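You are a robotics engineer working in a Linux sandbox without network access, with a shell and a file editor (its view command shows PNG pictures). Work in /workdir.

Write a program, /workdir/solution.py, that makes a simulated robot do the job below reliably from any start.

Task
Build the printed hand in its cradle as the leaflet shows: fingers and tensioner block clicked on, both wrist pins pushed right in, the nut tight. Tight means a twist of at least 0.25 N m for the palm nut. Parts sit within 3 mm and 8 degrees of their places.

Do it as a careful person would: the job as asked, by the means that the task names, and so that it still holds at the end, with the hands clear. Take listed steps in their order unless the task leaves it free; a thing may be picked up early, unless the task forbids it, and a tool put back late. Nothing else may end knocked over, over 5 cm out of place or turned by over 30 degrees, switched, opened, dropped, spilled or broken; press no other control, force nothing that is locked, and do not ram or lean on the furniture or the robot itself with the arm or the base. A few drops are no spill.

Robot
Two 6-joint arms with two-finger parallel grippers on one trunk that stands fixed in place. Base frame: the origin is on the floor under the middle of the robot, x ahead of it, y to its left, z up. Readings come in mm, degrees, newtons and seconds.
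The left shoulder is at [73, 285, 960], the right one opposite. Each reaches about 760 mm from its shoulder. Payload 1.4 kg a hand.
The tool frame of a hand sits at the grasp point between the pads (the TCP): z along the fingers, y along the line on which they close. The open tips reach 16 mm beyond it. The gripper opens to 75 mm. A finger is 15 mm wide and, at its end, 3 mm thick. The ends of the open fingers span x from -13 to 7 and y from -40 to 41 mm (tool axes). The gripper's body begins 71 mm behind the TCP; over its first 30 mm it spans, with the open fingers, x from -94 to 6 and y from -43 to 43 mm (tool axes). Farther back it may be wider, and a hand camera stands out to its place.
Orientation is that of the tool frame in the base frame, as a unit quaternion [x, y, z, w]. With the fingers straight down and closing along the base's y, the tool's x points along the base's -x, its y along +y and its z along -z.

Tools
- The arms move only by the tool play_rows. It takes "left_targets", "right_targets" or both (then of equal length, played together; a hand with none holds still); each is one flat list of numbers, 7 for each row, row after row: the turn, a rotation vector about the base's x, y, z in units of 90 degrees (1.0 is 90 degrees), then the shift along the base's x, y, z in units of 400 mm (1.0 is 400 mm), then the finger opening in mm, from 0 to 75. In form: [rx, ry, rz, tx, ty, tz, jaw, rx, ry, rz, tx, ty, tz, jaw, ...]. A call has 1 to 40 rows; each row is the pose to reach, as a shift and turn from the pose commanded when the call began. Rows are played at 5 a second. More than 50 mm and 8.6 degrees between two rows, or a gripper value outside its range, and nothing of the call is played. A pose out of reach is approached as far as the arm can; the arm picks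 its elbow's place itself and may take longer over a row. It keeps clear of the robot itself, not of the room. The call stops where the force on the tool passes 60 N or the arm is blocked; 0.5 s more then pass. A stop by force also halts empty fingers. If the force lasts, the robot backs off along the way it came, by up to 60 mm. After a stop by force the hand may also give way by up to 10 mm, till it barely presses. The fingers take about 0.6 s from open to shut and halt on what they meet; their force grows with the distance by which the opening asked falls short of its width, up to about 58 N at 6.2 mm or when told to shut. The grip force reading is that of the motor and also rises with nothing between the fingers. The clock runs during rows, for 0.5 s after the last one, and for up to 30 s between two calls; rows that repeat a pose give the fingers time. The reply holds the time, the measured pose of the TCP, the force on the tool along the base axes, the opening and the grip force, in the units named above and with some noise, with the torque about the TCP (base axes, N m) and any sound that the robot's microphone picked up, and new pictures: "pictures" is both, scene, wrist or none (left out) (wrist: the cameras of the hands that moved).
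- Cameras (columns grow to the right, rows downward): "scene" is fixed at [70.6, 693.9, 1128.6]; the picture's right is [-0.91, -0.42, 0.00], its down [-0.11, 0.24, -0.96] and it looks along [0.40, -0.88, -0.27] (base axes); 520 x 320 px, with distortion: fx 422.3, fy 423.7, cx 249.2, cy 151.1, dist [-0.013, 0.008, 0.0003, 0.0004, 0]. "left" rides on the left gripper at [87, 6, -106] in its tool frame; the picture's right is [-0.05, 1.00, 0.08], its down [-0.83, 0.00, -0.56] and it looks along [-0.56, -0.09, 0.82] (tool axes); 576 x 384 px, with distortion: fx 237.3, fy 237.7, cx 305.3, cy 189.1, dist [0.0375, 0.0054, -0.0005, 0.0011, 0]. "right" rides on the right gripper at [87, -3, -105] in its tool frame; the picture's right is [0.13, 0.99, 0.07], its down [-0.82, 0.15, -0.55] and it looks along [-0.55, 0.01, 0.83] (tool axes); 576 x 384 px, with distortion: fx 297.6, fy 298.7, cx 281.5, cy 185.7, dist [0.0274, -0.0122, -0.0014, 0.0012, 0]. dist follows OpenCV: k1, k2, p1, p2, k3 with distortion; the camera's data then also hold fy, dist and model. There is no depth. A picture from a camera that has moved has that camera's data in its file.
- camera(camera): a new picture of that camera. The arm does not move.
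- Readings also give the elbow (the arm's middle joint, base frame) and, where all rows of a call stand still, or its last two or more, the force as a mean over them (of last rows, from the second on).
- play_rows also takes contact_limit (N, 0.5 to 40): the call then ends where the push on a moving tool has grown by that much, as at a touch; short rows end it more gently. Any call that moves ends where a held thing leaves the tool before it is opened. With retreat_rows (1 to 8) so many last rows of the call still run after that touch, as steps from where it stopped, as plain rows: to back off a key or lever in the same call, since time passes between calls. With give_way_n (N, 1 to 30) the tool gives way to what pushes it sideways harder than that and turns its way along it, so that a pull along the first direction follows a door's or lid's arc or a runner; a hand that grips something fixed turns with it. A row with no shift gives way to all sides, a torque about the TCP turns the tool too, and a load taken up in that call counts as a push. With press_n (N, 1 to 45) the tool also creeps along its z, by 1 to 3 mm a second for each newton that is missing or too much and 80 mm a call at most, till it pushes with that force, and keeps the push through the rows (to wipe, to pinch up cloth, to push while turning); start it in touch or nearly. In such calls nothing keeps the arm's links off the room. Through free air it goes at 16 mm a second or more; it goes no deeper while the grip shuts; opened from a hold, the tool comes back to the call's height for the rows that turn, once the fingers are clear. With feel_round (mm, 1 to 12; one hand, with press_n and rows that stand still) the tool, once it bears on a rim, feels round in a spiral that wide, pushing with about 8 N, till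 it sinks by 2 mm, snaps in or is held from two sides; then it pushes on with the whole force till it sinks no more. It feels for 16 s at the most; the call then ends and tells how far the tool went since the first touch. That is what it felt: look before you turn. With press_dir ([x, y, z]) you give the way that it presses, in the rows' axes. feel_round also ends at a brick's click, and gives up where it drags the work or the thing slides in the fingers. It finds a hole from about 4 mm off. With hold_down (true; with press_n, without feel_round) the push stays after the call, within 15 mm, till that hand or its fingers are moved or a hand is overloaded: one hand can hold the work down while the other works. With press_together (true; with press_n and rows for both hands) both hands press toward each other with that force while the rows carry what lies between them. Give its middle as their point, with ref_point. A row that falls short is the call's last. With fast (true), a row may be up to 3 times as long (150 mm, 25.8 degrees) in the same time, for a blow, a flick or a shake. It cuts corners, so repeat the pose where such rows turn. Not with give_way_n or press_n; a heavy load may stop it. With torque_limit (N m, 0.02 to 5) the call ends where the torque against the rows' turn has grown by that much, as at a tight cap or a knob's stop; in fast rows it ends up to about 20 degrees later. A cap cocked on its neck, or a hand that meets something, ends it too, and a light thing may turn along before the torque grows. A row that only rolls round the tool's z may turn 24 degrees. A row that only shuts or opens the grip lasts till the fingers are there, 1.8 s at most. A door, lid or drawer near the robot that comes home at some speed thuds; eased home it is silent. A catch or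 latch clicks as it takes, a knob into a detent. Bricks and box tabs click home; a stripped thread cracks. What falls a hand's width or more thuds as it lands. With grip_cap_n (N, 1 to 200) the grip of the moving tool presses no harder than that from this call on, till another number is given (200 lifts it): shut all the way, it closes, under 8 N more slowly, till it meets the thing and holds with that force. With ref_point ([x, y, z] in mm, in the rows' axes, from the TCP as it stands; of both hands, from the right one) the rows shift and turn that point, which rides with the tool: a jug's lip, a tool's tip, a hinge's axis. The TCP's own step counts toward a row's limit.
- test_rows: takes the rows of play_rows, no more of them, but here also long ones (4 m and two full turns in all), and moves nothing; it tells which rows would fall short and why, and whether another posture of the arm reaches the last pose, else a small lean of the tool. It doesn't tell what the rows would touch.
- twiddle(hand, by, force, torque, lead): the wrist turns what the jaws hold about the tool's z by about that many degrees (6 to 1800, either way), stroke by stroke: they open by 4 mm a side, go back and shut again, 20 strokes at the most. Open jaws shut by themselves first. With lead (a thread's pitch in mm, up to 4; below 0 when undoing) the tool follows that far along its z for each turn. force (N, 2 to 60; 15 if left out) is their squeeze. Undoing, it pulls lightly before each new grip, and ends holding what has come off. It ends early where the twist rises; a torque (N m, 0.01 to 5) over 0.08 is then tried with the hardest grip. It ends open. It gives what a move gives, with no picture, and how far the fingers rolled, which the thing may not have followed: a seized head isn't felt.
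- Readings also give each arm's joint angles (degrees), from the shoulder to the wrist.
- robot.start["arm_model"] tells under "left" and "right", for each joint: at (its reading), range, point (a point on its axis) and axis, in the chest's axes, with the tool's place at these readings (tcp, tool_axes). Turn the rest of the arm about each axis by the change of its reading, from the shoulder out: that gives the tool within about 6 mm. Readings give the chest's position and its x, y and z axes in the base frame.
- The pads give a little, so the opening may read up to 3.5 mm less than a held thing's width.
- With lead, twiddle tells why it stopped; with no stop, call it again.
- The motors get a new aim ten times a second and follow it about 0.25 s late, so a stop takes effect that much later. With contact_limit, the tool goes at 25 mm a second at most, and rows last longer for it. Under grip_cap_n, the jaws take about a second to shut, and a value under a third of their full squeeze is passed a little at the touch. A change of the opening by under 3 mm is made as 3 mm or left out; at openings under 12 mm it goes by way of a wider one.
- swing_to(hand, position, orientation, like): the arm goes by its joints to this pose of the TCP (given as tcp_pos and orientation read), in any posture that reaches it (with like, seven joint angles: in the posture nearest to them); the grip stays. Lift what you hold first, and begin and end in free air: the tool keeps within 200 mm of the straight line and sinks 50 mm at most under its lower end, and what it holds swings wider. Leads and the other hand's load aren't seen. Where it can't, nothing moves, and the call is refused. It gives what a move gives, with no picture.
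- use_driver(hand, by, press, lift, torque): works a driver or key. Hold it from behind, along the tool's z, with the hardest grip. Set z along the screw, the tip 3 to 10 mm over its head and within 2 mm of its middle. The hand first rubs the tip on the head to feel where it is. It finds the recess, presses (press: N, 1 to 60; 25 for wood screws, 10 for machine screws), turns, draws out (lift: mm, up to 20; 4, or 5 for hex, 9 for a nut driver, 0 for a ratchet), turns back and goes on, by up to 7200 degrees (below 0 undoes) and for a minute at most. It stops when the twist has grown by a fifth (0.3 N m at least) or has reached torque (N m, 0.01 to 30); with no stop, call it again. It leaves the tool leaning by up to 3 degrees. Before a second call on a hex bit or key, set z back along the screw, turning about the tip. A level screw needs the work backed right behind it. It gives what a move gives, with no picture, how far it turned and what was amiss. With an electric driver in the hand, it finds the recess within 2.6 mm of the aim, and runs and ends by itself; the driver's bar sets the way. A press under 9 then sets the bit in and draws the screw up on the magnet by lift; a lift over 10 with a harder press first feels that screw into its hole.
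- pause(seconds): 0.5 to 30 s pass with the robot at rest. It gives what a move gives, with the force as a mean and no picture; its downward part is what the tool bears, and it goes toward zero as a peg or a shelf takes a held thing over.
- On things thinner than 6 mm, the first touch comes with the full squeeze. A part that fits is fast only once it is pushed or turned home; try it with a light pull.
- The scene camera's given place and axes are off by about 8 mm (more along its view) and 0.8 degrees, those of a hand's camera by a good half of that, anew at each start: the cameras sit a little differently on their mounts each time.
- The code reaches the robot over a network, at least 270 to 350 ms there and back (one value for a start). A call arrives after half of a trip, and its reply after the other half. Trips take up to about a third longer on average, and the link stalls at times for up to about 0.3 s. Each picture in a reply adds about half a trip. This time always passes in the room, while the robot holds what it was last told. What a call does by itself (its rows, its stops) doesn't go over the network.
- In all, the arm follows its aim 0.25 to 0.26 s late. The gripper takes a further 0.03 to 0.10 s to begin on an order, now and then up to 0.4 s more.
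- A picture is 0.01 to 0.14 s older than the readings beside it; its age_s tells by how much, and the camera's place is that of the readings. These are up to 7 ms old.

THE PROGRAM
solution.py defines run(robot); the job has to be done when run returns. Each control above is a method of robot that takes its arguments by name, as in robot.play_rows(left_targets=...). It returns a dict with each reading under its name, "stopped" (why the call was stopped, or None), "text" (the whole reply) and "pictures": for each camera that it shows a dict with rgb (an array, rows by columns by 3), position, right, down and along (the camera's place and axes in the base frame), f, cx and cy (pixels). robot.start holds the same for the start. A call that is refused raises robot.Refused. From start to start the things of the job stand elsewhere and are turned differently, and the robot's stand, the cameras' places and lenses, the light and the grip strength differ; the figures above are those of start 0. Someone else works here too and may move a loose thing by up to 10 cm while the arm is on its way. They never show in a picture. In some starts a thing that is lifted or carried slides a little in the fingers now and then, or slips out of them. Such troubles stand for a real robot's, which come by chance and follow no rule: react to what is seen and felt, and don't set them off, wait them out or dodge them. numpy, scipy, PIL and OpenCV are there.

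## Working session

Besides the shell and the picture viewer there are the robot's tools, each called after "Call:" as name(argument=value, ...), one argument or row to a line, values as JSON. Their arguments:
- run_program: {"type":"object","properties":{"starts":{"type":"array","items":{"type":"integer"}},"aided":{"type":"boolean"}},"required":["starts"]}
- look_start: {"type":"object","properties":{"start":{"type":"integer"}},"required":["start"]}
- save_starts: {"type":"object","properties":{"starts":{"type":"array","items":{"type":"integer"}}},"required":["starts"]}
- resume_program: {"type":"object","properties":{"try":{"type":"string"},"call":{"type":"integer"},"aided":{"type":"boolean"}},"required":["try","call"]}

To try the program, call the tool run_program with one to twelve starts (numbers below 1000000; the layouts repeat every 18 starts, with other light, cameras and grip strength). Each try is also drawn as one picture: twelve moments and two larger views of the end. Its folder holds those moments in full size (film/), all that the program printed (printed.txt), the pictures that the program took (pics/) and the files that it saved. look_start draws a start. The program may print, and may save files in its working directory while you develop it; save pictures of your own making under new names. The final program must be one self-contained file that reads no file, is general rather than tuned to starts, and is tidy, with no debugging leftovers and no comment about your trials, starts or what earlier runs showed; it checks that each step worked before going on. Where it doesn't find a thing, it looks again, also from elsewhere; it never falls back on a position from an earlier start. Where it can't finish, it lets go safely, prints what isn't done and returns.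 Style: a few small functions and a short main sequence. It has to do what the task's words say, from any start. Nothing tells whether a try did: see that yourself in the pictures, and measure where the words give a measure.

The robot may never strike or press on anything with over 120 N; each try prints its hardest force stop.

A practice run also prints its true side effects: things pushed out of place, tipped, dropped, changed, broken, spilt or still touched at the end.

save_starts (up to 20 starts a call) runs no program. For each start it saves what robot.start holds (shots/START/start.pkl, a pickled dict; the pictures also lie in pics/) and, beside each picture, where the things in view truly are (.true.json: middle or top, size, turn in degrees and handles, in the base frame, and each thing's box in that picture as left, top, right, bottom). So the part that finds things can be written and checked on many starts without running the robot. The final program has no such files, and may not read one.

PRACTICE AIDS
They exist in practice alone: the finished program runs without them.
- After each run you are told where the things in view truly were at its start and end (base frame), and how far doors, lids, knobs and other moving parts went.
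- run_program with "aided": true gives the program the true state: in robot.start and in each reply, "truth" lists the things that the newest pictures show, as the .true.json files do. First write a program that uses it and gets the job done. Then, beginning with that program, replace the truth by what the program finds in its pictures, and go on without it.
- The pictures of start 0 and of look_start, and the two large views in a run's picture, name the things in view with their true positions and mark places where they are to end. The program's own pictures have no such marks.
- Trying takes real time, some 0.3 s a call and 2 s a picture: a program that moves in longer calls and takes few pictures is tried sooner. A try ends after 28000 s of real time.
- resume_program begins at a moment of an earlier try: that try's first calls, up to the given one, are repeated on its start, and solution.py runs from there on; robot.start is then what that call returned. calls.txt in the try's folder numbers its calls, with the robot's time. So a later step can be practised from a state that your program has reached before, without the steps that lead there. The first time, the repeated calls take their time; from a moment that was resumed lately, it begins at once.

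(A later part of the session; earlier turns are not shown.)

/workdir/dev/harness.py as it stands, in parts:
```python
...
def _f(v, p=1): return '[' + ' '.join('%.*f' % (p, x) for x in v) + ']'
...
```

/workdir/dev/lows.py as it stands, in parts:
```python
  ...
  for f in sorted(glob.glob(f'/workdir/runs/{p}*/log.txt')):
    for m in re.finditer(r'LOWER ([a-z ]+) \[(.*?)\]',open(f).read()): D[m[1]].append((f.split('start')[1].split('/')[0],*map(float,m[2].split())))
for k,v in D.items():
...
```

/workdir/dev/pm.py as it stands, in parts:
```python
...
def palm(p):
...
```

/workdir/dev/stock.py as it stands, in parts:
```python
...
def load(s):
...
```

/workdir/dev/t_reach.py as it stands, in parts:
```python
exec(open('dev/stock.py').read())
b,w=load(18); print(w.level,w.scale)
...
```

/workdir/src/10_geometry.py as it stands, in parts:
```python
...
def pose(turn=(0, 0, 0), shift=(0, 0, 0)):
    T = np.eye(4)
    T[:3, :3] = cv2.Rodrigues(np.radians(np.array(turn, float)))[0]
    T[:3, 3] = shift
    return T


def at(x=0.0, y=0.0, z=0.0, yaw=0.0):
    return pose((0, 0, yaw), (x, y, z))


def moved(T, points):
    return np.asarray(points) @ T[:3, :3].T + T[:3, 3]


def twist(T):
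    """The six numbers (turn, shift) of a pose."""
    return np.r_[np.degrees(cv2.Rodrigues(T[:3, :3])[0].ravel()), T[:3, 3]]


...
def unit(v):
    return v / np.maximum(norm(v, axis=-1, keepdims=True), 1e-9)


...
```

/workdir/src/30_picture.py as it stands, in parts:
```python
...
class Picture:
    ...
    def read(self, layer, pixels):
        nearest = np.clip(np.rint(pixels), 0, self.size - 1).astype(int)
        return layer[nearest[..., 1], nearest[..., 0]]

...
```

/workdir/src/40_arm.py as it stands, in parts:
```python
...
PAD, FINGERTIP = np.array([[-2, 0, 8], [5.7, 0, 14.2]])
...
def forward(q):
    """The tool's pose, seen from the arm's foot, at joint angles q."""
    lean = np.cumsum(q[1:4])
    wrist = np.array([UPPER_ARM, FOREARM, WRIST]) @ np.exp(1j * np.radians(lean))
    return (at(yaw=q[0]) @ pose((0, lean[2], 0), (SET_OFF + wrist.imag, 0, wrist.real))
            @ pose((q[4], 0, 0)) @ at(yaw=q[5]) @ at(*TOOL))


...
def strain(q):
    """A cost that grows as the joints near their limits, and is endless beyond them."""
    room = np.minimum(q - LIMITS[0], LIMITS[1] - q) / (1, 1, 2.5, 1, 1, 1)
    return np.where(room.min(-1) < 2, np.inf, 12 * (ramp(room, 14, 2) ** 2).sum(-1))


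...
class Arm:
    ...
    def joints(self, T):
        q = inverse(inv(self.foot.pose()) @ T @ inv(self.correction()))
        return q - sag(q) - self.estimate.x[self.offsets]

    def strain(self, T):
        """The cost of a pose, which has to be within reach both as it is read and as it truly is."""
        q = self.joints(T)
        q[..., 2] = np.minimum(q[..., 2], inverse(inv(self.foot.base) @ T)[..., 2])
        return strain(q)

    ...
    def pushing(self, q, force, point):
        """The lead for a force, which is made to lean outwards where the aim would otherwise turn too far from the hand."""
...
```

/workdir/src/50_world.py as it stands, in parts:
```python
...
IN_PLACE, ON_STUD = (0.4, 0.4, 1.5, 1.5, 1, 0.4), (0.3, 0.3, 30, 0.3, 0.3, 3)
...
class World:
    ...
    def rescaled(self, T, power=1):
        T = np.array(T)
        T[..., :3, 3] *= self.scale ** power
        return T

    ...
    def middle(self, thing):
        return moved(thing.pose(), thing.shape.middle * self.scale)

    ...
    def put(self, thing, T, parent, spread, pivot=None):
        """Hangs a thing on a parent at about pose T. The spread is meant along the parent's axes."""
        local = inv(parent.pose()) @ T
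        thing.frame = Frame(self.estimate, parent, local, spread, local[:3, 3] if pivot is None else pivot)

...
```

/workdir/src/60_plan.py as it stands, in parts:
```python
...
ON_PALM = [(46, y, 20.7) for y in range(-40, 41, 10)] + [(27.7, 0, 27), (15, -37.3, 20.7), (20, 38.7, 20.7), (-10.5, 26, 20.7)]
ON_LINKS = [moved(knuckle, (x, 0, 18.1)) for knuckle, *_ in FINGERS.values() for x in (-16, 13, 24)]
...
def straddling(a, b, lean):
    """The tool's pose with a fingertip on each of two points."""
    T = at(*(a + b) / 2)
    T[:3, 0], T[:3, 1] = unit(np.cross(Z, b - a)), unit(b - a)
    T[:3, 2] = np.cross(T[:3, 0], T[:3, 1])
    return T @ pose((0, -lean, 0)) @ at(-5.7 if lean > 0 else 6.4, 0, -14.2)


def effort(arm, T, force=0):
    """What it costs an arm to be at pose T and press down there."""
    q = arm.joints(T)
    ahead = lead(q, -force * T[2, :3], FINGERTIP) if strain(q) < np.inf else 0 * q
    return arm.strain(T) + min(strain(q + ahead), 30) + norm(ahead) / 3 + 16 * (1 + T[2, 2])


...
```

View /workdir/runs/042_start174/film.png

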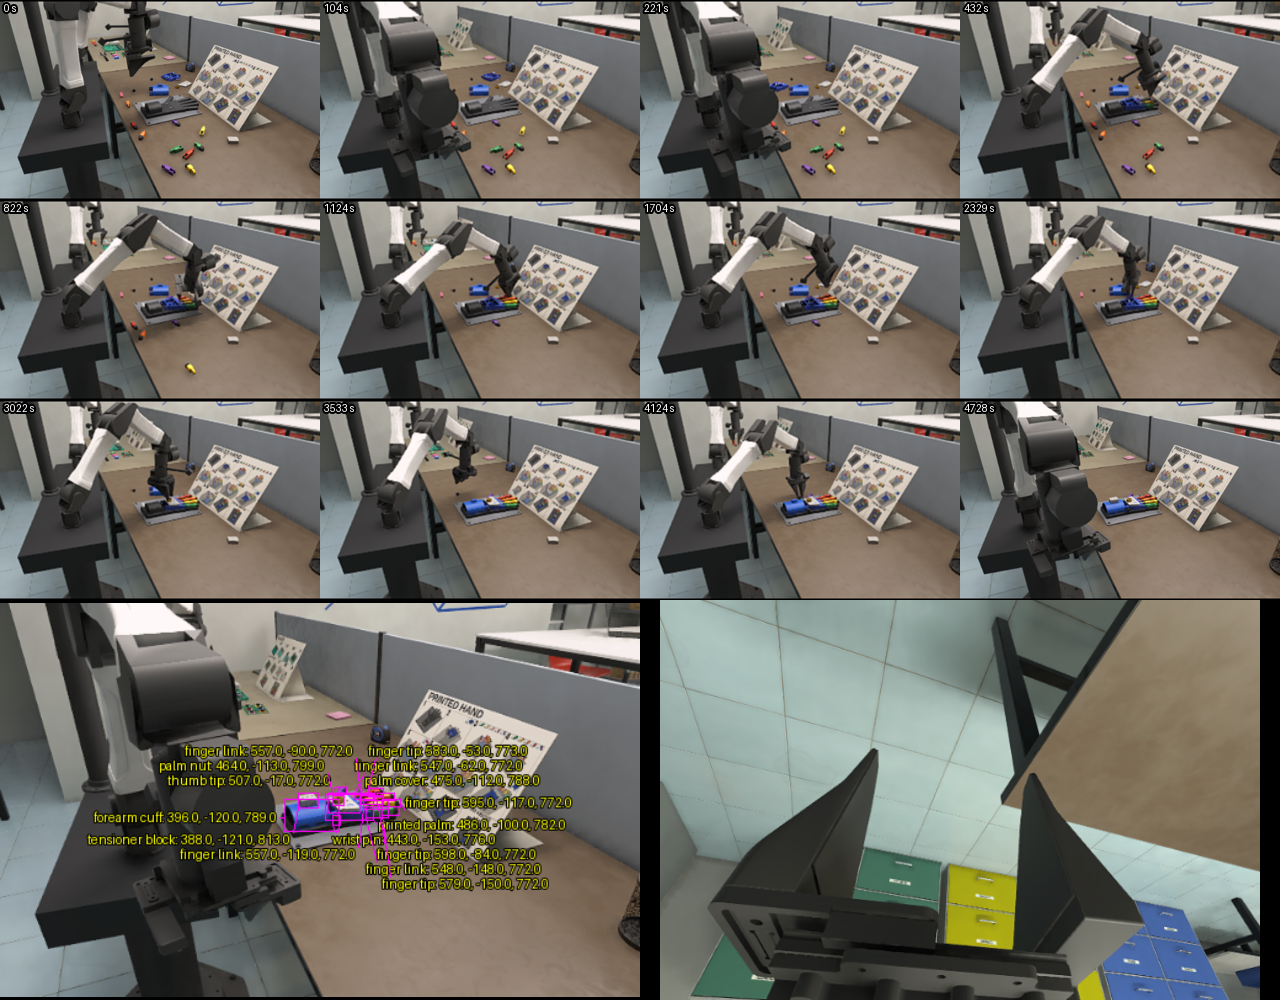

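```bash
cd /workdir && cat > /tmp/t_opt.py <<'EOF'
exec(open('dev/stock.py').read())
import io; OUT=sys.stdout; sys.stdout=io.StringIO()
def most(arm,T):
    q=arm.joints(T)
    for f in range(58,10,-3):
        a=arm.pushing(q,-f*Z,FINGERTIP)
        if norm(twist(inv(forward(q))@forward(q+a))[:3])<28.3: break
    return f
b_,w=load(int(sys.argv[1])); palm=b_.parts[0]
for p in b_.parts: w.put(p,p.base.pose()@w.rescaled(p.places[0]),p.base,IN_PLACE)
for part in b_.parts:
  if part.name in sys.argv[2:]:
    spot = part.pose() @ w.rescaled(at(part.shape.middle[0], 0, 18))
    print(part.name,spot[:3,3],w.scale,[(norm((spot-a.foot.pose())[:2,3]).round(),_f(w.estimate.x[a.offsets])) for a in b_.arms],file=OUT)
    anchors = moved(inv(spot) @ palm.pose(), np.multiply(ON_PALM + ON_LINKS * (part.base is not palm), w.scale))
    stances = [(abs(b[1]) / 5 - 550 / b[0], 0 * b, b, unit(b)) for b in anchors if b[0] < -20 and norm(b) < 77]
    O=[(cost,effort(arm,T,50),arm,T,b,lean) for (cost,a,b,back),arm,way,lean in itertools.product(stances,b_.arms,(1,-1),range(-45,46,6)) for T in [straddling(*moved(spot,(a,b)[::way]),lean)]]
    O=[(*o,most(o[2],o[3])) for o in O if o[1]<1e9]
    for key in (lambda o:o[0]+o[1], lambda o:o[0]+o[1]-2*o[6]):
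      for c,e,arm,T,b,lean,m in sorted(O,key=key)[:5]: print('  ',arm.side,'c%.0f e%.0f st%.0f'%(c,e,arm.strain(T)),_f(b,0),'lean',lean,_f(arm.joints(T),0),'most',m,file=OUT)
      print(file=OUT)
EOF
python3 /tmp/t_opt.py 30 "red tip" "orange tip"; python3 /tmp/t_opt.py 29 "green tip" "yellow tip" "orange tip" "orange link"
```

```text
orange tip [595.4 -84.9 780.5] 0.9433535874717982 [(np.float64(646.0), '[0.1 0.3 0.4 3.8 -0.2 -1.0]'), (np.float64(598.0), '[0.4 -0.0 -0.1 -4.6 -0.2 4.1]')]
   right c15 e16 st1 [-56 26 0] lean 39 [17 63 41 56 -32 -53] most 49
   right c15 e17 st0 [-56 26 0] lean 45 [15 60 50 47 -37 -52] most 40
   right c18 e15 st0 [-45 28 0] lean 39 [18 62 45 51 -29 -46] most 46
   right c18 e18 st0 [-45 28 0] lean 45 [16 58 54 41 -34 -45] most 37
   left c15 e23 st2 [-55 -26 0] lean 45 [-37 64 43 25 14 15] most 28

   right c18 e21 st3 [-45 28 0] lean 33 [19 67 32 62 -24 -47] most 58
   right c15 e25 st4 [-56 26 0] lean 33 [19 68 30 67 -26 -54] most 58
   right c21 e20 st1 [-54 -55 0] lean 39 [26 63 40 61 34 52] most 55
   right c15 e16 st1 [-56 26 0] lean 39 [17 63 41 56 -32 -53] most 49
   right c18 e15 st0 [-45 28 0] lean 39 [18 62 45 51 -29 -46] most 46

red tip [580.5 -55.  780.6] 0.9433535874717982 [(np.float64(616.0), '[0.1 0.3 0.4 3.8 -0.2 -1.0]'), (np.float64(596.0), '[0.4 -0.0 -0.1 -4.6 -0.2 4.1]')]
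   left c8 e19 st0 [-73 -0 0] lean 45 [-32 58 53 27 29 33] most 34
   left c8 e19 st3 [-73 -0 0] lean 39 [-33 62 43 39 25 35] most 43
   left c12 e18 st1 [-72 -23 0] lean 39 [-36 60 48 30 13 17] most 37
   left c12 e20 st1 [-46 -0 0] lean 45 [-31 61 48 30 30 34] most 34
   left c12 e20 st0 [-72 -23 0] lean 45 [-36 56 59 17 15 16] most 31

   right c24 e19 st1 [-42 -54 0] lean 33 [26 64 38 60 24 39] most 58
   right c21 e25 st3 [-52 -52 0] lean 33 [27 66 34 66 27 48] most 58
   right c21 e17 st0 [-52 -52 0] lean 39 [29 61 44 56 32 48] most 52
   left c8 e19 st3 [-73 -0 0] lean 39 [-33 62 43 39 25 35] most 43
   right c24 e16 st0 [-42 -54 0] lean 39 [28 59 49 49 29 39] most 49

orange link [597.7 151.8 771.2] 0.934329908980922 [(np.float64(568.0), '[-0.0 -0.1 -0.1 -2.6 -0.2 -0.3]'), (np.float64(694.0), '[-0.2 0.1 0.3 2.6 -0.6 -0.1]')]
   left c14 e14 st1 [-53 -20 3] lean 33 [-11 64 39 65 30 57] most 58
   left c16 e12 st0 [-53 -29 3] lean 33 [-12 60 47 56 27 47] most 58
   left c14 e14 st0 [-53 -20 3] lean 39 [-9 61 47 57 35 57] most 58
   left c18 e11 st1 [-54 -39 3] lean 27 [-14 62 41 60 20 39] most 58
   left c16 e14 st2 [-53 -29 3] lean 27 [-14 65 36 66 22 47] most 58

   left c14 e14 st1 [-53 -20 3] lean 33 [-11 64 39 65 30 57] most 58
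   left c16 e12 st0 [-53 -29 3] lean 33 [-12 60 47 56 27 47] most 58
   left c14 e14 st0 [-53 -20 3] lean 39 [-9 61 47 57 35 57] most 58
   left c18 e11 st1 [-54 -39 3] lean 27 [-14 62 41 60 20 39] most 58
   left c16 e14 st2 [-53 -29 3] lean 27 [-14 65 36 66 22 47] most 58

green tip [607.3  90.3 771.2] 0.934329908980922 [(np.float64(597.0), '[-0.0 -0.1 -0.1 -2.6 -0.2 -0.3]'), (np.float64(663.0), '[-0.2 0.1 0.3 2.6 -0.6 -0.1]')]
   left c21 e18 st0 [-35 27 0] lean 45 [-27 64 43 50 -38 -53] most 43
   left c25 e14 st1 [-38 53 0] lean 33 [-22 63 42 51 -20 -35] most 58
   right c10 e30 st10 [-72 13 3] lean 45 [35 71 30 34 -20 -18] most 28
   left c21 e20 st2 [-35 27 0] lean 39 [-26 67 34 59 -33 -53] most 52
   left c25 e16 st0 [-38 53 0] lean 39 [-23 59 53 40 -24 -34] most 46

   left c25 e14 st1 [-38 53 0] lean 33 [-22 63 42 51 -20 -35] most 58
   left c28 e20 st4 [-25 28 0] lean 33 [-23 68 32 59 -23 -41] most 58
   left c30 e14 st0 [-29 55 0] lean 33 [-21 62 44 47 -15 -26] most 55
   left c25 e26 st7 [-38 53 0] lean 27 [-20 71 26 65 -16 -35] most 58
   left c21 e20 st2 [-35 27 0] lean 39 [-26 67 34 59 -33 -53] most 52

yellow tip [629.2 118.4 771.2] 0.934329908980922 [(np.float64(608.0), '[-0.0 -0.1 -0.1 -2.6 -0.2 -0.3]'), (np.float64(697.0), '[-0.2 0.1 0.3 2.6 -0.6 -0.1]')]
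   left c16 e18 st1 [-53 -26 0] lean 45 [-11 66 39 53 39 54] most 43
   left c18 e18 st0 [-43 -28 0] lean 45 [-12 64 45 44 36 46] most 40
   left c18 e19 st2 [-43 -28 0] lean 39 [-13 67 35 55 31 47] most 49
   left c20 e17 st1 [-54 51 0] lean 39 [-22 66 38 56 -32 -51] most 52
   left c20 e17 st0 [-54 51 0] lean 45 [-23 63 46 47 -37 -50] most 43

   left c23 e22 st4 [-44 54 0] lean 33 [-19 69 30 61 -24 -43] most 58
   left c20 e17 st1 [-54 51 0] lean 39 [-22 66 38 56 -32 -51] most 52
   left c20 e30 st7 [-54 51 0] lean 33 [-20 71 25 67 -27 -51] most 58
   left c16 e25 st5 [-53 -26 0] lean 39 [-13 70 29 62 34 55] most 52
   left c18 e19 st2 [-43 -28 0] lean 39 [-13 67 35 55 31 47] most 49

orange tip [638.3 149.6 771.2] 0.934329908980922 [(np.float64(608.0), '[-0.0 -0.1 -0.1 -2.6 -0.2 -0.3]'), (np.float64(724.0), '[-0.2 0.1 0.3 2.6 -0.6 -0.1]')]
   left c15 e18 st0 [-55 -26 0] lean 45 [-8 65 43 48 38 50] most 40
   left c18 e18 st2 [-44 -27 0] lean 39 [-10 66 37 52 30 44] most 46
   left c15 e20 st3 [-55 -26 0] lean 39 [-10 68 33 58 33 51] most 52
   left c18 e18 st0 [-44 -27 0] lean 45 [-9 63 48 42 35 43] most 37
   left c21 e16 st1 [-53 -54 0] lean 33 [-14 65 38 51 18 29] most 55

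   left c21 e16 st1 [-53 -54 0] lean 33 [-14 65 38 51 18 29] most 55
   left c15 e20 st3 [-55 -26 0] lean 39 [-10 68 33 58 33 51] most 52
   left c18 e35 st9 [-44 -27 0] lean 33 [-12 73 22 65 25 45] most 58
   left c18 e18 st2 [-44 -27 0] lean 39 [-10 66 37 52 30 44] most 46
   left c15 e18 st0 [-55 -26 0] lean 45 [-8 65 43 48 38 50] most 40
```

```bash
cd /workdir && grep -v "hold w\|confirm\|SEAT\|play_rows" runs/042_start173/log.txt | sed -n '/PLAN green link/,/#300 /p' | cut -c1-120 | head -75
```

```text
#77 t=54 PLAN green link at [506 546 736 59 0] left cost 5 w 15 lean 24  
  #105 LOWER green link [-0.0 -0.6 -0.1 0.5 -0.9 1.1] base [0.1 0.0 0.1 1.0 -0.5 0.6]
      #106 press 12 [-4 2 9] [0.00 -0.04 -0.01] [-0.1 0.8 0.0 3.4 0.5 1.3] 
  #112 RESULT green link e=0.63 c=0.53 lat 1.8 ray -0.3 rot 1.8 [-0.1 -0.2 0.3 1.6 -0.4 0.1] | true [-1.6 -0.8 0.6] -97 
  #112 BRIDGE left [60] [-24 60 47 57 -27 -49]
      #120 press 15 [3 -2 14] [0.17 -0.06 0.13] [-0.5 0.2 0.6 2.4 2.0 -0.2] 
      #121 press 25 [4 -1 22] [-0.03 -0.21 0.06] [-1.1 0.8 1.3 6.0 5.1 1.6] 
      #122 press 35 [-2 0 30] [0.06 -0.16 0.15] [-1.1 0.9 1.3 9.9 4.7 5.6] 
      #123 press 45 [-7 3 39] [0.07 -0.24 0.28] [-1.1 1.1 1.4 10.6 4.2 6.3] 
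      #124 press 45 [-11 5 43] [-0.30 -0.48 0.00] [-0.8 1.4 1.5 13.5 3.2 6.7] SNAP
  #126 BRIDGED green link 5/13 snap
  #126 FAST green link True real=434
#126 t=58 PLAN yellow link at [476 -273 736 135 0] right cost 0 w 15 lean 12  relay [410 -78 736 -90 0]
#147 t=59 PLAN yellow link at [410 -78 736 -90 0] left cost 6 w 15 lean 30  
  #177 LOWER yellow link [-0.0 -1.0 0.0 3.6 -0.3 8.6] base [0.2 -0.2 0.4 0.4 -0.8 0.4]
  #189 LOWER yellow link [0.0 -0.3 0.5 0.1 -0.5 1.5] base [0.1 -0.2 -0.1 0.3 -0.2 0.5]
      #190 press 12 [1 -0 12] [-0.01 -0.07 -0.01] [-0.1 0.3 0.1 2.0 0.4 0.5] 
  #196 RESULT yellow link e=0.72 c=0.60 lat 1.5 ray -0.9 rot 1.3 [-0.1 0.0 0.3 1.8 -0.5 0.2] | true [-1.2 -0.3 0.2] -96 
  #196 BRIDGE left [51] [-14 63 41 61 29 51]
      #208 press 15 [5 -1 14] [-0.18 0.16 -0.09] [0.3 0.2 -0.4 2.5 -2.2 0.2] 
      #209 press 25 [-1 1 25] [-0.06 -0.17 -0.05] [1.2 1.4 -1.4 6.8 -5.1 2.1] 
      #210 press 35 [-0 0 30] [-0.17 0.06 -0.10] [1.0 1.3 -1.3 11.3 -4.6 5.9] 
      #211 press 45 [-9 2 39] [-0.26 0.03 -0.17] [0.9 1.4 -1.3 11.6 -3.7 6.9] 
      #212 press 45 [-13 3 42] [-0.15 -0.46 -0.14] [0.6 1.8 -1.3 12.9 -2.5 7.4] POP
      #213 press 45 [-14 2 42] [0.07 -1.06 0.14] [0.0 2.5 -1.1 13.5 -2.2 7.9] POPSNAP, SNAP
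  #215 BRIDGED yellow link 6/13 popsnap, snap
  #215 FAST yellow link True real=559
#215 t=64 PLAN orange link at [337 -213 737 144 0] right cost 0 w 15 lean 12  relay [399 -80 737 -60 0]
#239 t=66 PLAN orange link at [399 -80 737 -60 0] left cost 5 w 15 lean 24  
  #266 LOWER orange link [0.1 -0.5 0.3 0.5 -0.2 1.5] base [0.1 -0.0 -0.5 0.7 0.3 0.6]
      #267 press 12 [-1 1 10] [-0.02 -0.14 0.01] [0.0 -0.0 0.1 2.2 0.1 0.1] 
  #272 RESULT orange link e=0.70 c=0.44 lat 1.6 ray -2.4 rot 0.5 [0.0 -0.1 -0.2 1.4 0.1 0.1] | true [-1.3 0.1 0.0] -97 0
  #272 BRIDGE left [54] [-11 63 41 63 30 57]
      #282 press 15 [6 0 15] [-0.18 0.23 -0.04] [0.1 0.1 -1.1 2.6 -1.6 0.0] 
      #283 press 25 [3 1 25] [-0.27 0.10 -0.12] [0.8 0.8 -1.7 6.8 -5.5 1.7] 
      #284 press 35 [-5 1 32] [-0.25 0.04 -0.17] [1.2 1.2 -1.9 10.4 -5.1 5.9] 
      #285 press 45 [-2 2 41] [-0.34 0.32 -0.30] [1.0 1.2 -1.8 11.3 -4.5 6.5] 
      #286 press 45 [-11 2 43] [0.02 -0.60 -0.05] [0.8 1.8 -1.4 13.2 -3.1 6.7] POP
      #287 press 45 [-17 2 43] [-0.02 -1.41 0.13] [0.5 2.3 -0.8 13.2 -2.1 7.1] POPSNAP
  #289 BRIDGED orange link 6/13 popsnap
  #289 BRIDGE left [51] [-15 63 41 61 28 51]
      #297 press 15 [-2 0 12] [-0.21 0.18 -0.01] [0.5 0.2 -1.2 2.1 -3.5 0.7] 
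      #298 press 25 [3 0 24] [-0.20 0.14 -0.05] [1.3 1.0 -2.2 6.4 -5.7 2.1] 
      #299 press 35 [-1 2 29] [-0.46 0.38 -0.18] [1.3 1.0 -2.2 10.2 -6.7 6.6] 
      #300 press 45 [-9 3 40] [-0.43 0.51 -0.22] [1.0 0.9 -2.2 11.4 -4.7 6.7] 
```

```bash
cd /workdir && cat > dev/br.py <<'EOF'
# one line per bridge: python3 dev/br.py RUN [a b]   -> Fz/lateral force/y/z of each press
import sys,re,numpy as np
a,b=(map(int,sys.argv[2:4]) if len(sys.argv)>3 else (0,9999)); cur=None
for l in open(f'/workdir/runs/{sys.argv[1]}/log.txt'):
    m=re.match(r'\s*#(\d+) (\w+)(.*)',l)
    if not m or not a<=int(m[1])<=b: continue
    if m[2]=='BRIDGE': cur=[m[1]+m[3][:2]+m[3][m[3].index('['):]]; seen=''
    elif m[2]=='press' and cur:
        F,_,d=[np.array(x.split(),float) for x in re.findall(r'\[(.*?)\]',l)]; s=l.split(']')[-1].strip()
        cur.append('%.0f/%.0f,%.0f'%(F[2],np.hypot(*F[:2]),d[5])+s[len(seen):][:1]); seen=s
    elif m[2]=='BRIDGED' and cur: w=m[3].split(); print(w[0][0]+w[1][0],*cur); cur=None
EOF
python3 dev/br.py 042_start173 0 1500
```

```text
gl 112 l[60] [-24 60 47 57 -27 -49] 14/4,-0 22/4,2 30/2,6 39/8,6 43/12,7S
yl 196 l[51] [-14 63 41 61 29 51] 14/5,0 25/1,2 30/0,6 39/9,7 42/13,7P 42/14,8S
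ol 272 l[54] [-11 63 41 63 30 57] 15/6,0 25/3,2 32/5,6 41/3,6 43/11,7P 43/17,7S
yl 289 l[51] [-15 63 41 61 28 51] 12/2,1 24/3,2 29/2,7 40/9,7 42/9,7 44/6,7 42/13,7
gl 305 l[60] [-24 60 46 57 -27 -49] 13/5,0 22/6,1 30/4,6 38/8,7 42/10,6 42/13,6
ol 323 l[58] [-12 60 46 56 27 48] 12/7,-0 25/3,1 30/2,5 38/9,6 42/11,7 42/14,7 43/15,7 43/15,6 53/11,7 1/3,-3
yl 345 l[51] [-15 63 41 61 29 52] 12/1,0 22/3,2 30/3,6 40/9,7 43/14,7 44/14,7 45/5,7 44/5,7 54/4,7 52/18,7
gl 368 l[60] [-24 60 47 57 -27 -48] 15/6,0 21/1,2 30/5,6 40/7,7 42/16,6 43/16,6 44/12,6 44/15,6 52/6,7
ol 390 l[58] [-12 60 46 57 27 48] 13/5,-1 25/2,2 31/3,5 41/13,6 45/12,6P 43/17,6 43/11,6 44/14,7 52/11,7P 0/4,-4
yl 411 l[51] [-14 63 40 62 29 52] 12/5,0 22/2,2 30/5,6 40/8,6 43/10,7 43/12,8 43/13,8
gl 434 l[52] [-25 62 41 63 -29 -55] 12/7,0 25/4,3 30/2,7 39/8,8 43/13,8S
ol 450 l[54] [-11 64 39 65 30 57] 14/2,-0 26/1,2 30/2,6 40/8,7 42/8,7P 43/6,7S
yl 467 l[51] [-14 62 42 61 29 51] 14/1,1 21/1,2 30/2,6 40/4,7 45/16,8 43/14,8S
rl 535 l[71] [-9 59 48 60 30 49] 13/6,1 24/1,3 29/1,7 37/8,8 43/14,8 43/6,8S
pl 599 l[58] [-12 54 55 63 11 37] 13/5,0 23/1,2 29/1,7 41/2,8 43/5,8 42/6,9S
gt 661 l[63] [-23 60 48 44 -24 -35] 12/5,0 22/2,2 29/9,5 36/7,6 37/13,6 43/18,6 39/18,6 40/17,7 36/6,6 37/12,7 39/17,7 40/14,7 44/19,7
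gt 684 l[42] [-27 63 44 50 -38 -52] 8/4,-0 25/2,2 30/4,4 38/10,4 42/12,5 39/10,6 37/8,6 36/10,7 34/5,5P 34/9,8 35/10,8 36/12,7 39/12,8
gl 710 l[60] [-24 59 47 57 -27 -49] 12/2,1 22/5,2 31/2,7 39/11,7 43/9,8S
yl 728 l[51] [-14 63 41 61 28 51] 11/3,0 21/0,2 30/1,6 40/9,7 43/11,7 43/12,8S
gt 844 r[71] [36 70 33 32 -18 -17] 13/1,0 19/2,12 20/2,13 20/0,12 19/1,13 20/4,14 20/4,15 20/2,16 20/2,17 18/6,17 20/5,18 20/6,18 21/6,19
gt 871 l[42] [-28 63 44 50 -38 -52] 12/4,-0 23/4,1 30/9,3 36/10,4 44/16,5 43/20,6 42/17,7 41/15,9 0/3,11
gt 938 l[42] [-28 65 41 53 -38 -53] 14/4,2 21/1,3 -2/4,6
gt 958 l[42] [-27 64 42 51 -38 -53] 13/4,0 25/2,1 30/5,4 38/7,4 43/16,5 41/14,6 41/16,7 41/7,8 32/2,13 31/8,13 33/10,13 35/11,13 40/14,13
gt 1039 l[42] [-27 64 42 51 -38 -53] 13/1,0 21/3,0 30/4,3 37/6,3 40/12,4 42/15,6 40/13,6 40/13,8 32/2,12 32/8,12 34/9,12 35/10,12 40/13,12
gt 1063 l[42] [-27 64 42 52 -38 -53] 13/1,1 25/4,2 29/5,5 38/10,5 41/13,7 42/16,8 42/17,9 1/1,8
yt 1144 l[57] [-10 63 44 52 40 56] 13/4,0 23/2,1 30/8,3 36/4,4 38/13,5 40/12,7 41/17,8 42/16,10 30/1,14 29/4,13 30/7,13 32/6,13 36/10,14
yt 1169 l[49] [-12 63 45 44 36 46] 14/6,-0 25/6,1 30/7,4 34/9,4 38/11,5 37/15,8 36/14,8 41/17,8 32/5,8 33/11,8 38/14,8 38/17,8 40/17,8
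yt 1241 l[57] [-11 64 43 52 39 55] 13/5,-0 26/5,2 30/11,3 37/4,3 40/14,5S
ot 1320 l[59] [-8 62 46 48 38 53] 12/3,0 22/2,-0 32/10,4 35/5,4 39/13,7 38/12,8 1/4,6
ot 1340 l[50] [-9 63 46 44 35 45] 14/4,-1 24/1,7 24/4,20 25/5,22 27/6,24 28/7,25 30/9,25 30/11,26 26/4,23 26/7,25 27/7,25 29/9,26 30/11,26
rt 1464 l[73] [-6 63 43 57 34 56] 12/1,-0 21/1,1 31/5,4 40/9,5 42/18,7S
```

```bash
cd /workdir && cat src/60_plan.py
```

```text
# ---------------------------------------------------------------- the parts, in the leaflet's order

SIDES_AND_BACK = 90 * X, -90 * X, 180 * X
# Where a fingertip can hold the hand down.
ON_PALM = [(46, y, 20.7) for y in range(-40, 41, 10)] + [(27.7, 0, 27), (15, -37.3, 20.7), (20, 38.7, 20.7), (-10.5, 26, 20.7)]
ON_LINKS = [moved(knuckle, (x, 0, 18.1)) for knuckle, *_ in FINGERS.values() for x in (-16, 13, 24)]


class Part(Thing):
    """A loose part. It goes to its place on a base from an offset, the entry, where it may first touch.

    Each grip is a point, a closing direction and a width; those as wide as the first serve to mount the part.
    For a part that clicks on, clicks is the force with which it may be pressed down while it is held.
    """

    def __init__(self, name, colour, solids, base, place, entry, grips, falls=(), turns=(0,), lean=12, clicks=0):
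        super().__init__(name, colour, solids)
        self.base, self.places, self.entry = base, [place @ at(yaw=turn) for turn in turns], entry
        self.grips, self.lean, self.clicks = grips, lean, clicks
        self.touched, self.mounted, self.done, self.mishaps = False, False, False, []
        self.loads = 0  # how many steps of pressing it took to click on
        self.rests += [self.touching(pose(fall)) for fall in falls]


def finger_part(name, colour, solids, base, place, end):
    grips = [((20, 0, 9.5), Y, 16.4), ((17, 0, 9), Z, 18), ((end / 2 - 3.6, 0, 9), X, end + 7.3)]  # the first clears the fork
    return Part(f'{colour} {name}', colour, solids, base, place, 13 * Z, grips, SIDES_AND_BACK, clicks=22)


def wrist_pin(name, cuff, side):
    solids = [(prism(circle(0, 0, 9.6, 6), -11.1, 0, 0), 'own'), (prism(circle(0, 0, 2.9), 0, 16.2, 0), 'steel')]
    return Part(name, 'black', solids, cuff, at(54.4, 41.5 * side, 14.4, -90 * side), 16 * side * Y,
                [((-12.5, 0, 0), Y, 19.2), ((3, 0, 0), X, 28.2), ((-2, 0, 0), Y, 18)], [-90 * Y], lean=-24)


def kit(cradle):
    palm = Part('palm', 'blue', palm_solids(), cradle, at(), 8.5 * Z,
                [((3.5, 0, 14), unit(Y + skew * X), 14.8) for skew in (0, 0.5, -0.5)] + [((-22, 0, 12), Y, 64.6)])
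    links = [finger_part('link', colour, link_solids(length), palm, knuckle, length + 7.3)
             for colour, (knuckle, length, _, _) in FINGERS.items()]
    for link in links[:3]:
        link.clicks = 12  # more would tip the palm, or pry an earlier link off
    tips = [finger_part('tip', link.colour, tip_solids(length), link, at(joint), length)
            for link, (_, joint, length, _) in zip(links, FINGERS.values())]
    bar = Part('tendon bar', 'pink', [slab(6.9, 24.4, 14.2), dot(0, 0, 3.6, 14.2)], palm, at(27.7, 0, 4.1), 23 * Z,
               [((0, 0, 10), Y, 48.8), ((0, 0, 8), X, 13.8), ((0, 0, 7), Z, 14.6)], (90 * Y, -90 * Y), (0, 180))
    cover = Part('cover', 'white', cover_solids(), palm, at(0, 0, 20.7), 16.6 * Z, [((14.9, 0, 7.5), X, 53)])
    nut = Part('nut', 'brass', [(prism(circle(0, 0, 12.4, 24), 0, 11.4), 'own'), dot(0, 0, 3.2, 11.4)], palm,
               at(2.2, 0, 37.3), 1 * Z, [((0, 0, 8.5), Y, 24.8), ((0, 0, 5.7), Z, 11.4)], [90 * Y], range(0, 360, 20), lean=0)
    cuff = Part('cuff', 'blue', cuff_solids(), palm, at(-78.2), 24 * Z,
                [((0, 0, 52), Y, 14.6), ((0, 0, 52), X, 25.4), ((54, 37, 15), Y, 6), ((54, -37, 15), Y, 6)])
    pins = [wrist_pin('first wrist pin', cuff, -1), wrist_pin('second wrist pin', cuff, 1)]
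    block = Part('tensioner block', 'white', block_solids(), cuff, at(z=43.1), 9.7 * Z,
                 [((0, 0, 10), Y, 27.6), ((0, 0, 9), X, 39.6), ((0, 0, 8.5), Z, 17.4)], SIDES_AND_BACK, (0, 180), clicks=4)
    return [palm, *links, *tips, bar, cover, nut, cuff, *pins, block]


# ---------------------------------------------------------------- planning

TRUNK = Shape([(box(-100, 166, -440, 440, 789, 864), 'own')]
              + [(prism(circle(60, y, 70), 864, 1040), 'own') for y in (300, -300)], 100)
Grasp = collections.namedtuple('Grasp', 'cost arm hold width opening slack mounts')


@functools.cache
def gripper_points(side, opening):
    bulk = [box(-94, 0, -45, 45, -90, -69), prism(circle(-44, 0, 36, 8), -200, -90), box(0, 99, -20, 20, -131, -112)]
    shape = Shape(jaw_solids(side, opening) + [(corners, 'bulk') for corners in bulk], 4)
    return np.vstack([shape.points, shape.corners])


def clearance(world, arm, T, opening, part, part_pose):
    """The room that the open gripper has at pose T, with the part lying at part_pose."""
    points = gripper_points(arm.side, round(min(opening, 75)))
    as_read = moved(arm.foot.base @ forward(arm.joints(T)), points)
    allowance, points = 0.05 * norm((points - PAD) * (1, 0.3, 1), axis=1), moved(T, points)
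    room = np.minimum(points[:, 2] - world.level + 6 - allowance, world.distances(points, part, part_pose))
    from_trunk = TRUNK.depths(np.vstack([points, as_read])).min()
    return min((room - allowance).min(), from_trunk, from_trunk / 3)


def grasps(world, arms, part, T, slacks=((0, 0, 0),)):
    """All ways to hold a part that lies at pose T. With slack, the closing jaws turn the part into line."""
    down = -T[2, :3]
    for (number, (point, axis, width)), sign in itertools.product(enumerate(part.grips), (1, -1)):
        if abs(axis @ down) > 0.5:
            continue
        square = at(*np.multiply(point, world.scale))
        square[:3, 0], square[:3, 1] = unit(np.cross(sign * axis, down)), sign * axis
        square[:3, 2] = np.cross(square[:3, 0], square[:3, 1])
        faces = np.ptp(part.shape.corners @ square[:3, 2::-1], axis=0)
        allowed = [slack for slack in slacks if all(np.radians(np.abs(slack)) * width < faces / 2)]
        for lean in range(-54, 61, 6):
            hold = square @ pose((0, -lean, 0)) @ at(*-PAD * (part.lean != 0, 1, 1))
            deepest = ((moved(hold, [(5.7, 0, 14.2), (-6.4, 0, 14.2)]) - square[:3, 3]) @ down).max()
            hold = at(*(6 * world.scale - deepest) * down) @ hold
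            mounts = width == part.grips[0][2] and down[2] < -0.9 and abs(lean - part.lean) <= (18 if part.lean else 0)
            for arm, slack, place in itertools.product(arms, allowed, part.places[:len(part.places) // 2 or 1]):
                cost = 4 * (number > 0) + ((lean - part.lean) / 10) ** 2 + norm(slack)
                across = (width * world.scale + 14 * abs(np.sin(np.radians(slack[2])))) / np.cos(np.radians(slack[2]))
                yield Grasp(cost, arm, inv(part.places[0]) @ place @ hold, width * world.scale, across,
                            hold[:3, :3].T @ square[:3, :3] @ slack, mounts and not any(slack))


def tool_pose(grasp, T):
    tool = T @ grasp.hold @ pose(grasp.slack, PAD) @ at(*-PAD)
    return at(z=any(grasp.slack) * abs(tool[2, 1]) * grasp.opening / 2) @ tool


def feasible(world, part, T, options, gap, most=10, least_room=0):
    """The cheapest grasps that reach the part at pose T and have room with the jaws a gap wider than the part."""
    opened = [grasp._replace(opening=grasp.opening + gap) for grasp in options]
    rated = [grasp._replace(cost=grasp.cost + grasp.arm.strain(tool) + 15 * sum(near(tool, other, 60, 15) for other in part.mishaps) ** 2)
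             for grasp in opened for tool in [tool_pose(grasp, T)]]
    chosen = []
    for grasp in sorted(rated, key=cost_of):
        if grasp.cost < np.inf and sum(other.arm is grasp.arm for other in chosen) < most:
            room = clearance(world, grasp.arm, tool_pose(grasp, T), grasp.opening, part, T)
            if room > least_room:
                chosen.append(grasp._replace(cost=grasp.cost + max(3 - room, 0) ** 2))
    return sorted(chosen, key=cost_of)


def cost_of(option):
    return option[0]


def cheapest(options):
    if not options:
        raise Trouble('it cannot be reached')
    return options[0]


def mountings(world, arms, part):
    """The grasps with which a part can be put in its place."""
    found = []
    for place in part.places[:2]:
        T = part.base.pose() @ world.rescaled(place)
        found += feasible(world, part, T, [grasp for grasp in grasps(world, arms, part, T) if grasp.mounts], 4)
    if not found:
        raise Trouble('its place cannot be reached')
    return sorted(found, key=cost_of)


def pickups(world, arms, part, most=10):
    slacks = [(0, 0, 0)] + [(roll, 0, yaw) for roll in (-24, -12, 0, 12, 24) for yaw in (-40, -20, 0, 20, 40) if roll or yaw]
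    for allowed, gap, least_room in ((slacks[:1], 12, 0), (slacks, 9, 0), (slacks, 7, -2.5)):
        found = feasible(world, part, part.pose(), grasps(world, arms, part, part.pose(), allowed), gap, most, least_room)
        if found:
            break
    return found


def plan_lift(world, arm, part):
    """A small shift that gets a gripped part and the fingertips out from under whatever overhangs them."""
    fingers = gripper_points(arm.side, round(arm.opening))
    points = np.vstack([moved(part.pose(), part.shape.corners * world.scale), moved(arm.tool(), fingers[fingers[:, 2] > -10])])
    swept = np.vstack([points + height * Z for height in range(8, 50, 8)])
    shifts = [0 * Z, *(shift for reach in (5, 10, 15) for shift in prism(circle(0, 0, reach, 8), 2, 2)[:8])]
    return max(shifts, key=lambda shift: min(world.distances(swept + shift, part, at()).min(), 3) - norm(shift) / 5)


def straddling(a, b, lean):
    """The tool's pose with a fingertip on each of two points."""
    T = at(*(a + b) / 2)
    T[:3, 0], T[:3, 1] = unit(np.cross(Z, b - a)), unit(b - a)
    T[:3, 2] = np.cross(T[:3, 0], T[:3, 1])
    return T @ pose((0, -lean, 0)) @ at(-5.7 if lean > 0 else 6.4, 0, -14.2)


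def effort(arm, T, force=0):
    """What it costs an arm to be at pose T and press down there."""
    q = arm.joints(T)
    ahead = lead(q, -force * T[2, :3], FINGERTIP) if strain(q) < np.inf else 0 * q
    return arm.strain(T) + min(strain(q + ahead), 30) + norm(ahead) / 3 + 16 * (1 + T[2, 2])


def plan_bridge(world, arms, part, seat, palm, span):
    """How to press a part on with the fingertips: the arm, its pose and opening, the point to load and the axis to rock about.

    On a finger's part, one fingertip presses while the other, at most a span away, keeps the palm from tipping.
    With no span, both press.
    """
    spot = seat @ world.rescaled(at(part.shape.middle[0], 0, 18))
    if part.colour in FINGERS and span:
        anchors = moved(inv(spot) @ palm.pose(), np.multiply(ON_PALM + ON_LINKS * (part.base is not palm), world.scale))
        stances = [(abs(b[1]) / 5 - 550 / b[0], 0 * b, b, unit(b)) for b in anchors if b[0] < -30 and norm(b) < span]
    else:
        stances = [(0, 6 * axis, -6 * axis, 0 * axis) for axis in (X, Y)]
    options = [(cost + effort(arm, T, 50), arm, T, norm(b - a) - 2.7, moved(spot, 14 * back), spot[:3, :3] @ np.cross(back, Z))
               for (cost, a, b, back), arm, way, lean in itertools.product(stances, arms, (1, -1), range(-21, 46, 6))
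               for T in [straddling(*moved(spot, (a, b)[::way]), lean)]]
    return cheapest(sorted(options, key=cost_of))[1:]


def plan_overview(arms, palm):
    """An arm and a pose with its camera over the hand's middle line, from where both wrist pins show against the plate."""
    poses = [palm.pose() @ at(-24, 0, 68, yaw) @ pose((0, 180 - lean, 0), (lean + ahead, 0, 0))
             for yaw, lean, ahead in itertools.product((0, 180), range(-12, 31, 6), (10, 30))]
    return min(itertools.product(arms, poses), key=lambda option: effort(*option))


def plan_tap(world, arms, part, T, spot):
    """How to stand before a spot on a part at pose T so that an opening fingertip meets it along the spot's x."""
    options = [Grasp(((lean - 6) / 10) ** 2, arm, spot @ at(-21, yaw=yaw) @ pose((0, 180 - lean, 0)) @ at(*-FINGERTIP * Z),
                     0, 0, (0, 0, 0), False) for arm, yaw, lean in itertools.product(arms, (90, -90), range(-18, 37, 6))]
    return cheapest(feasible(world, part, T, options, 26, least_room=-np.inf))


def plan_stroke(arm, centre):
    """The longest run of poses that turn the tool clockwise about a point, each as upright as the arm's reach allows."""
    tilts = [pose(lean * unit(np.cross((centre - arm.foot.base)[:3, 3], Z)), centre[:3, 3]) for lean in np.arange(0, 4, 0.25)]
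    poses = np.array([[tilt @ at(yaw=yaw) @ pose(180 * X) @ at(2.5, 0, -10) for tilt in tilts] for yaw in range(0, 360, 7)])
    poses = poses[np.arange(len(poses)), (arm.strain(poses) < np.inf).argmax(1)]
    poses = poses[np.argsort(arm.joints(poses)[:, 5])]
    return max(np.split(poses, np.flatnonzero(arm.strain(poses) == np.inf)), key=len)[1:]


def cells(points):
    """Columns and rows in a map of the table."""
    return np.int32((points[:, :2] + (0, 1100)) / 2)


def free_poses(world, part, cradle, rest):
    """Poses on the table, lying on the given face, that leave a part room; and that room."""
    lying = world.rescaled(at(*-moved(rest, part.shape.middle)[:2]) @ rest)
    poses = np.vstack([shifted(at(450, 0, world.level, yaw) @ lying, around(260, 20), around(900, 20))
                       for yaw in range(0, 360, 15)])
    free = np.zeros((1100, 450), np.uint8)
    cv2.fillConvexPoly(free, cells(moved(cradle.pose(), [(220, 520, 0), (-98, 520, 0), (-160, 0, 0), (-98, -520, 0), (220, -520, 0)])), 1)
    free[:, :95] = 0
    for thing in world.things:
        if thing.frame and thing is not part:
            cv2.fillConvexPoly(free, cv2.convexHull(cells(moved(thing.pose(), thing.shape.corners * world.scale))), 0)
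    rim = part.shape.corners[ConvexHull(moved(rest, part.shape.corners)[:, :2]).vertices]
    probes = np.vstack([rim, part.shape.skin[:int(part.shape.radius)]])
    distances, room = 2 * cv2.distanceTransform(free, cv2.DIST_L2, 5), np.inf
    for probe in np.insert(probes * world.scale, 3, 1, axis=1):
        column, row = cells(poses @ probe).T
        room = np.minimum(room, distances[row, column])
    return poses[room > 8], room[room > 8]


def plan_rest(world, arm, part, cradle):
    """A pose on the table where an arm can lay down the part that it holds."""
    poses, room = free_poses(world, part, cradle, nearest_rest(part.rests, part.pose()))
    return poses[(arm.strain(poses @ inv(part.frame.local())) - np.minimum(room, 60) + 99 * (poses[:, 0, 3] < 300)).argmin()]


def has_room(world, part, grasp, T):
    return clearance(world, grasp.arm, T @ grasp.hold, grasp.width + 12, part, T) > 0


def tipping(world, part, options, before, after):
    """A part that is turned from one face to another is let go a little early, and tips over by itself.

    Returns its pose at that moment, seen from where it comes to lie, and the grasps that can get it there.
    """
    early = world.rescaled(inv(after) @ part.touching(pose(twist(before @ inv(after))[:3] / 4) @ after))
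    afield = at(1500, 0, world.level) @ [world.rescaled(before), world.rescaled(after) @ early]
    return early, [grasp for grasp in options for upward in [(afield[1] @ grasp.hold)[2]]
                   if upward[2] < -0.45 and abs(upward[1]) < 0.3 and all(has_room(world, part, grasp, T) for T in afield)]


def plan_relay(world, arms, part, cradle, mounting):
    """A grasp and a pose on the table that bring a part nearer to where one of the mounting grasps can take it."""
    now = nearest_rest(part.rests, part.pose())
    first = pickups(world, arms, part, 10 if now is part.rests[0] else 60)
    for rest in sorted(part.rests, key=lambda rest: (-round(rest[2, 2]), rest is not now)):
        early, usable = tipping(world, part, first, now, rest)
        onward = [grasp for better in part.rests if round(better[2, 2] - rest[2, 2]) == 1
                  for grasp in tipping(world, part, grasps(world, arms, part, rest), rest, better)[1]] or mounting
        if not usable:
            continue
        poses, room = free_poses(world, part, cradle, rest)
        leaving = np.array([grasp.cost + 10 * (1 + (rest @ early @ grasp.hold)[2, 2]) + grasp.arm.strain(poses @ early @ grasp.hold)
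                            for grasp in usable])
        taking = np.array([grasp.cost + grasp.arm.strain(poses @ grasp.hold) for grasp in onward])
        costs = (leaving.min(0) + taking.min(0) + 10 * ramp(room, 40, 8)
                 + norm(poses[:, :2, 3] - part.pose()[:2, 3], axis=1) / 200 + 4 * ramp(poses[:, 0, 3], 340, 240))
        for i in np.argsort(costs)[:min(300, np.isfinite(costs).sum())]:
            grasp, T = usable[leaving[:, i].argmin()], poses[i] @ early
            if has_room(world, part, grasp, T) and has_room(world, part, onward[taking[:, i].argmin()], poses[i]):
                return grasp, T
    return None


def plan_drag(world, arms, part):
    """A touch of the shut fingers on top of a part that the jaws can't get round, and a pose to slide it to."""
    T, skin = part.pose(), moved(part.pose(), part.shape.skin * world.scale)
    top = min(skin[skin[:, 2] > skin[:, 2].max() - 1.5], key=lambda point: norm(point - world.middle(part)))
    touches = []
    for arm, bearing, lean, roll in itertools.product(arms, range(0, 360, 30), range(10, 61, 10), range(0, 360, 30)):
        tool = at(*top, bearing) @ pose((0, 180 - lean, 0)) @ at(*-FINGERTIP * Z, roll)
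        touches.append(Grasp(lean / 5, arm, inv(T) @ at(z=abs(tool[2, :2]) @ (6, 3) + 1) @ tool, 0, 0, (0, 0, 0), False))
    touches, options = feasible(world, part, T, touches, 0, 30), []
    for length, bearing in itertools.product((40, 80, 120, 160), range(0, 360, 20)):
        shifts = np.outer(np.arange(length, 0, -20), at(yaw=bearing)[:3, 0])
        path = [at(*shift) @ T for shift in shifts]
        if all(world.distances(skin + shift, part, at()).min() > 0 for shift in shifts):
            options += [(grasp.cost + length / 8, path)
                        for grasp in feasible(world, part, path[0], grasps(world, arms, part, path[0]), 22, 1)[:1]]
    return next(((touch, path[0]) for _, path in sorted(options, key=cost_of) for touch in touches
                 if all(feasible(world, part, step, [touch], 0) for step in path)), None)


def plan(world, arms, part, cradle):
    """How to take a part next: a grasp, and where to set it down first if it can't go straight to its place."""
    options = mountings(world, arms, part)
    for margin in (8, np.inf):
        onward = [grasp for grasp in options if grasp.cost < options[0].cost + margin]
        alike = [grasp._replace(hold=inv(place) @ part.places[0] @ grasp.hold) for grasp in onward for place in part.places]
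        direct = feasible(world, part, part.pose(), alike, 8) if part.pose()[2, 2] > 0.9 else []
        relayed = None if direct and direct[0].cost < options[0].cost + 55 else plan_relay(world, arms, part, cradle, onward)
        if relayed:
            break
        if direct:
            return direct[0], None
    if not relayed or any(relayed[0].slack) and relayed[0].cost > 50:
        relayed = plan_drag(world, arms, part) or relayed
    if not relayed:
        raise Trouble('it cannot be reached')
    return relayed
```

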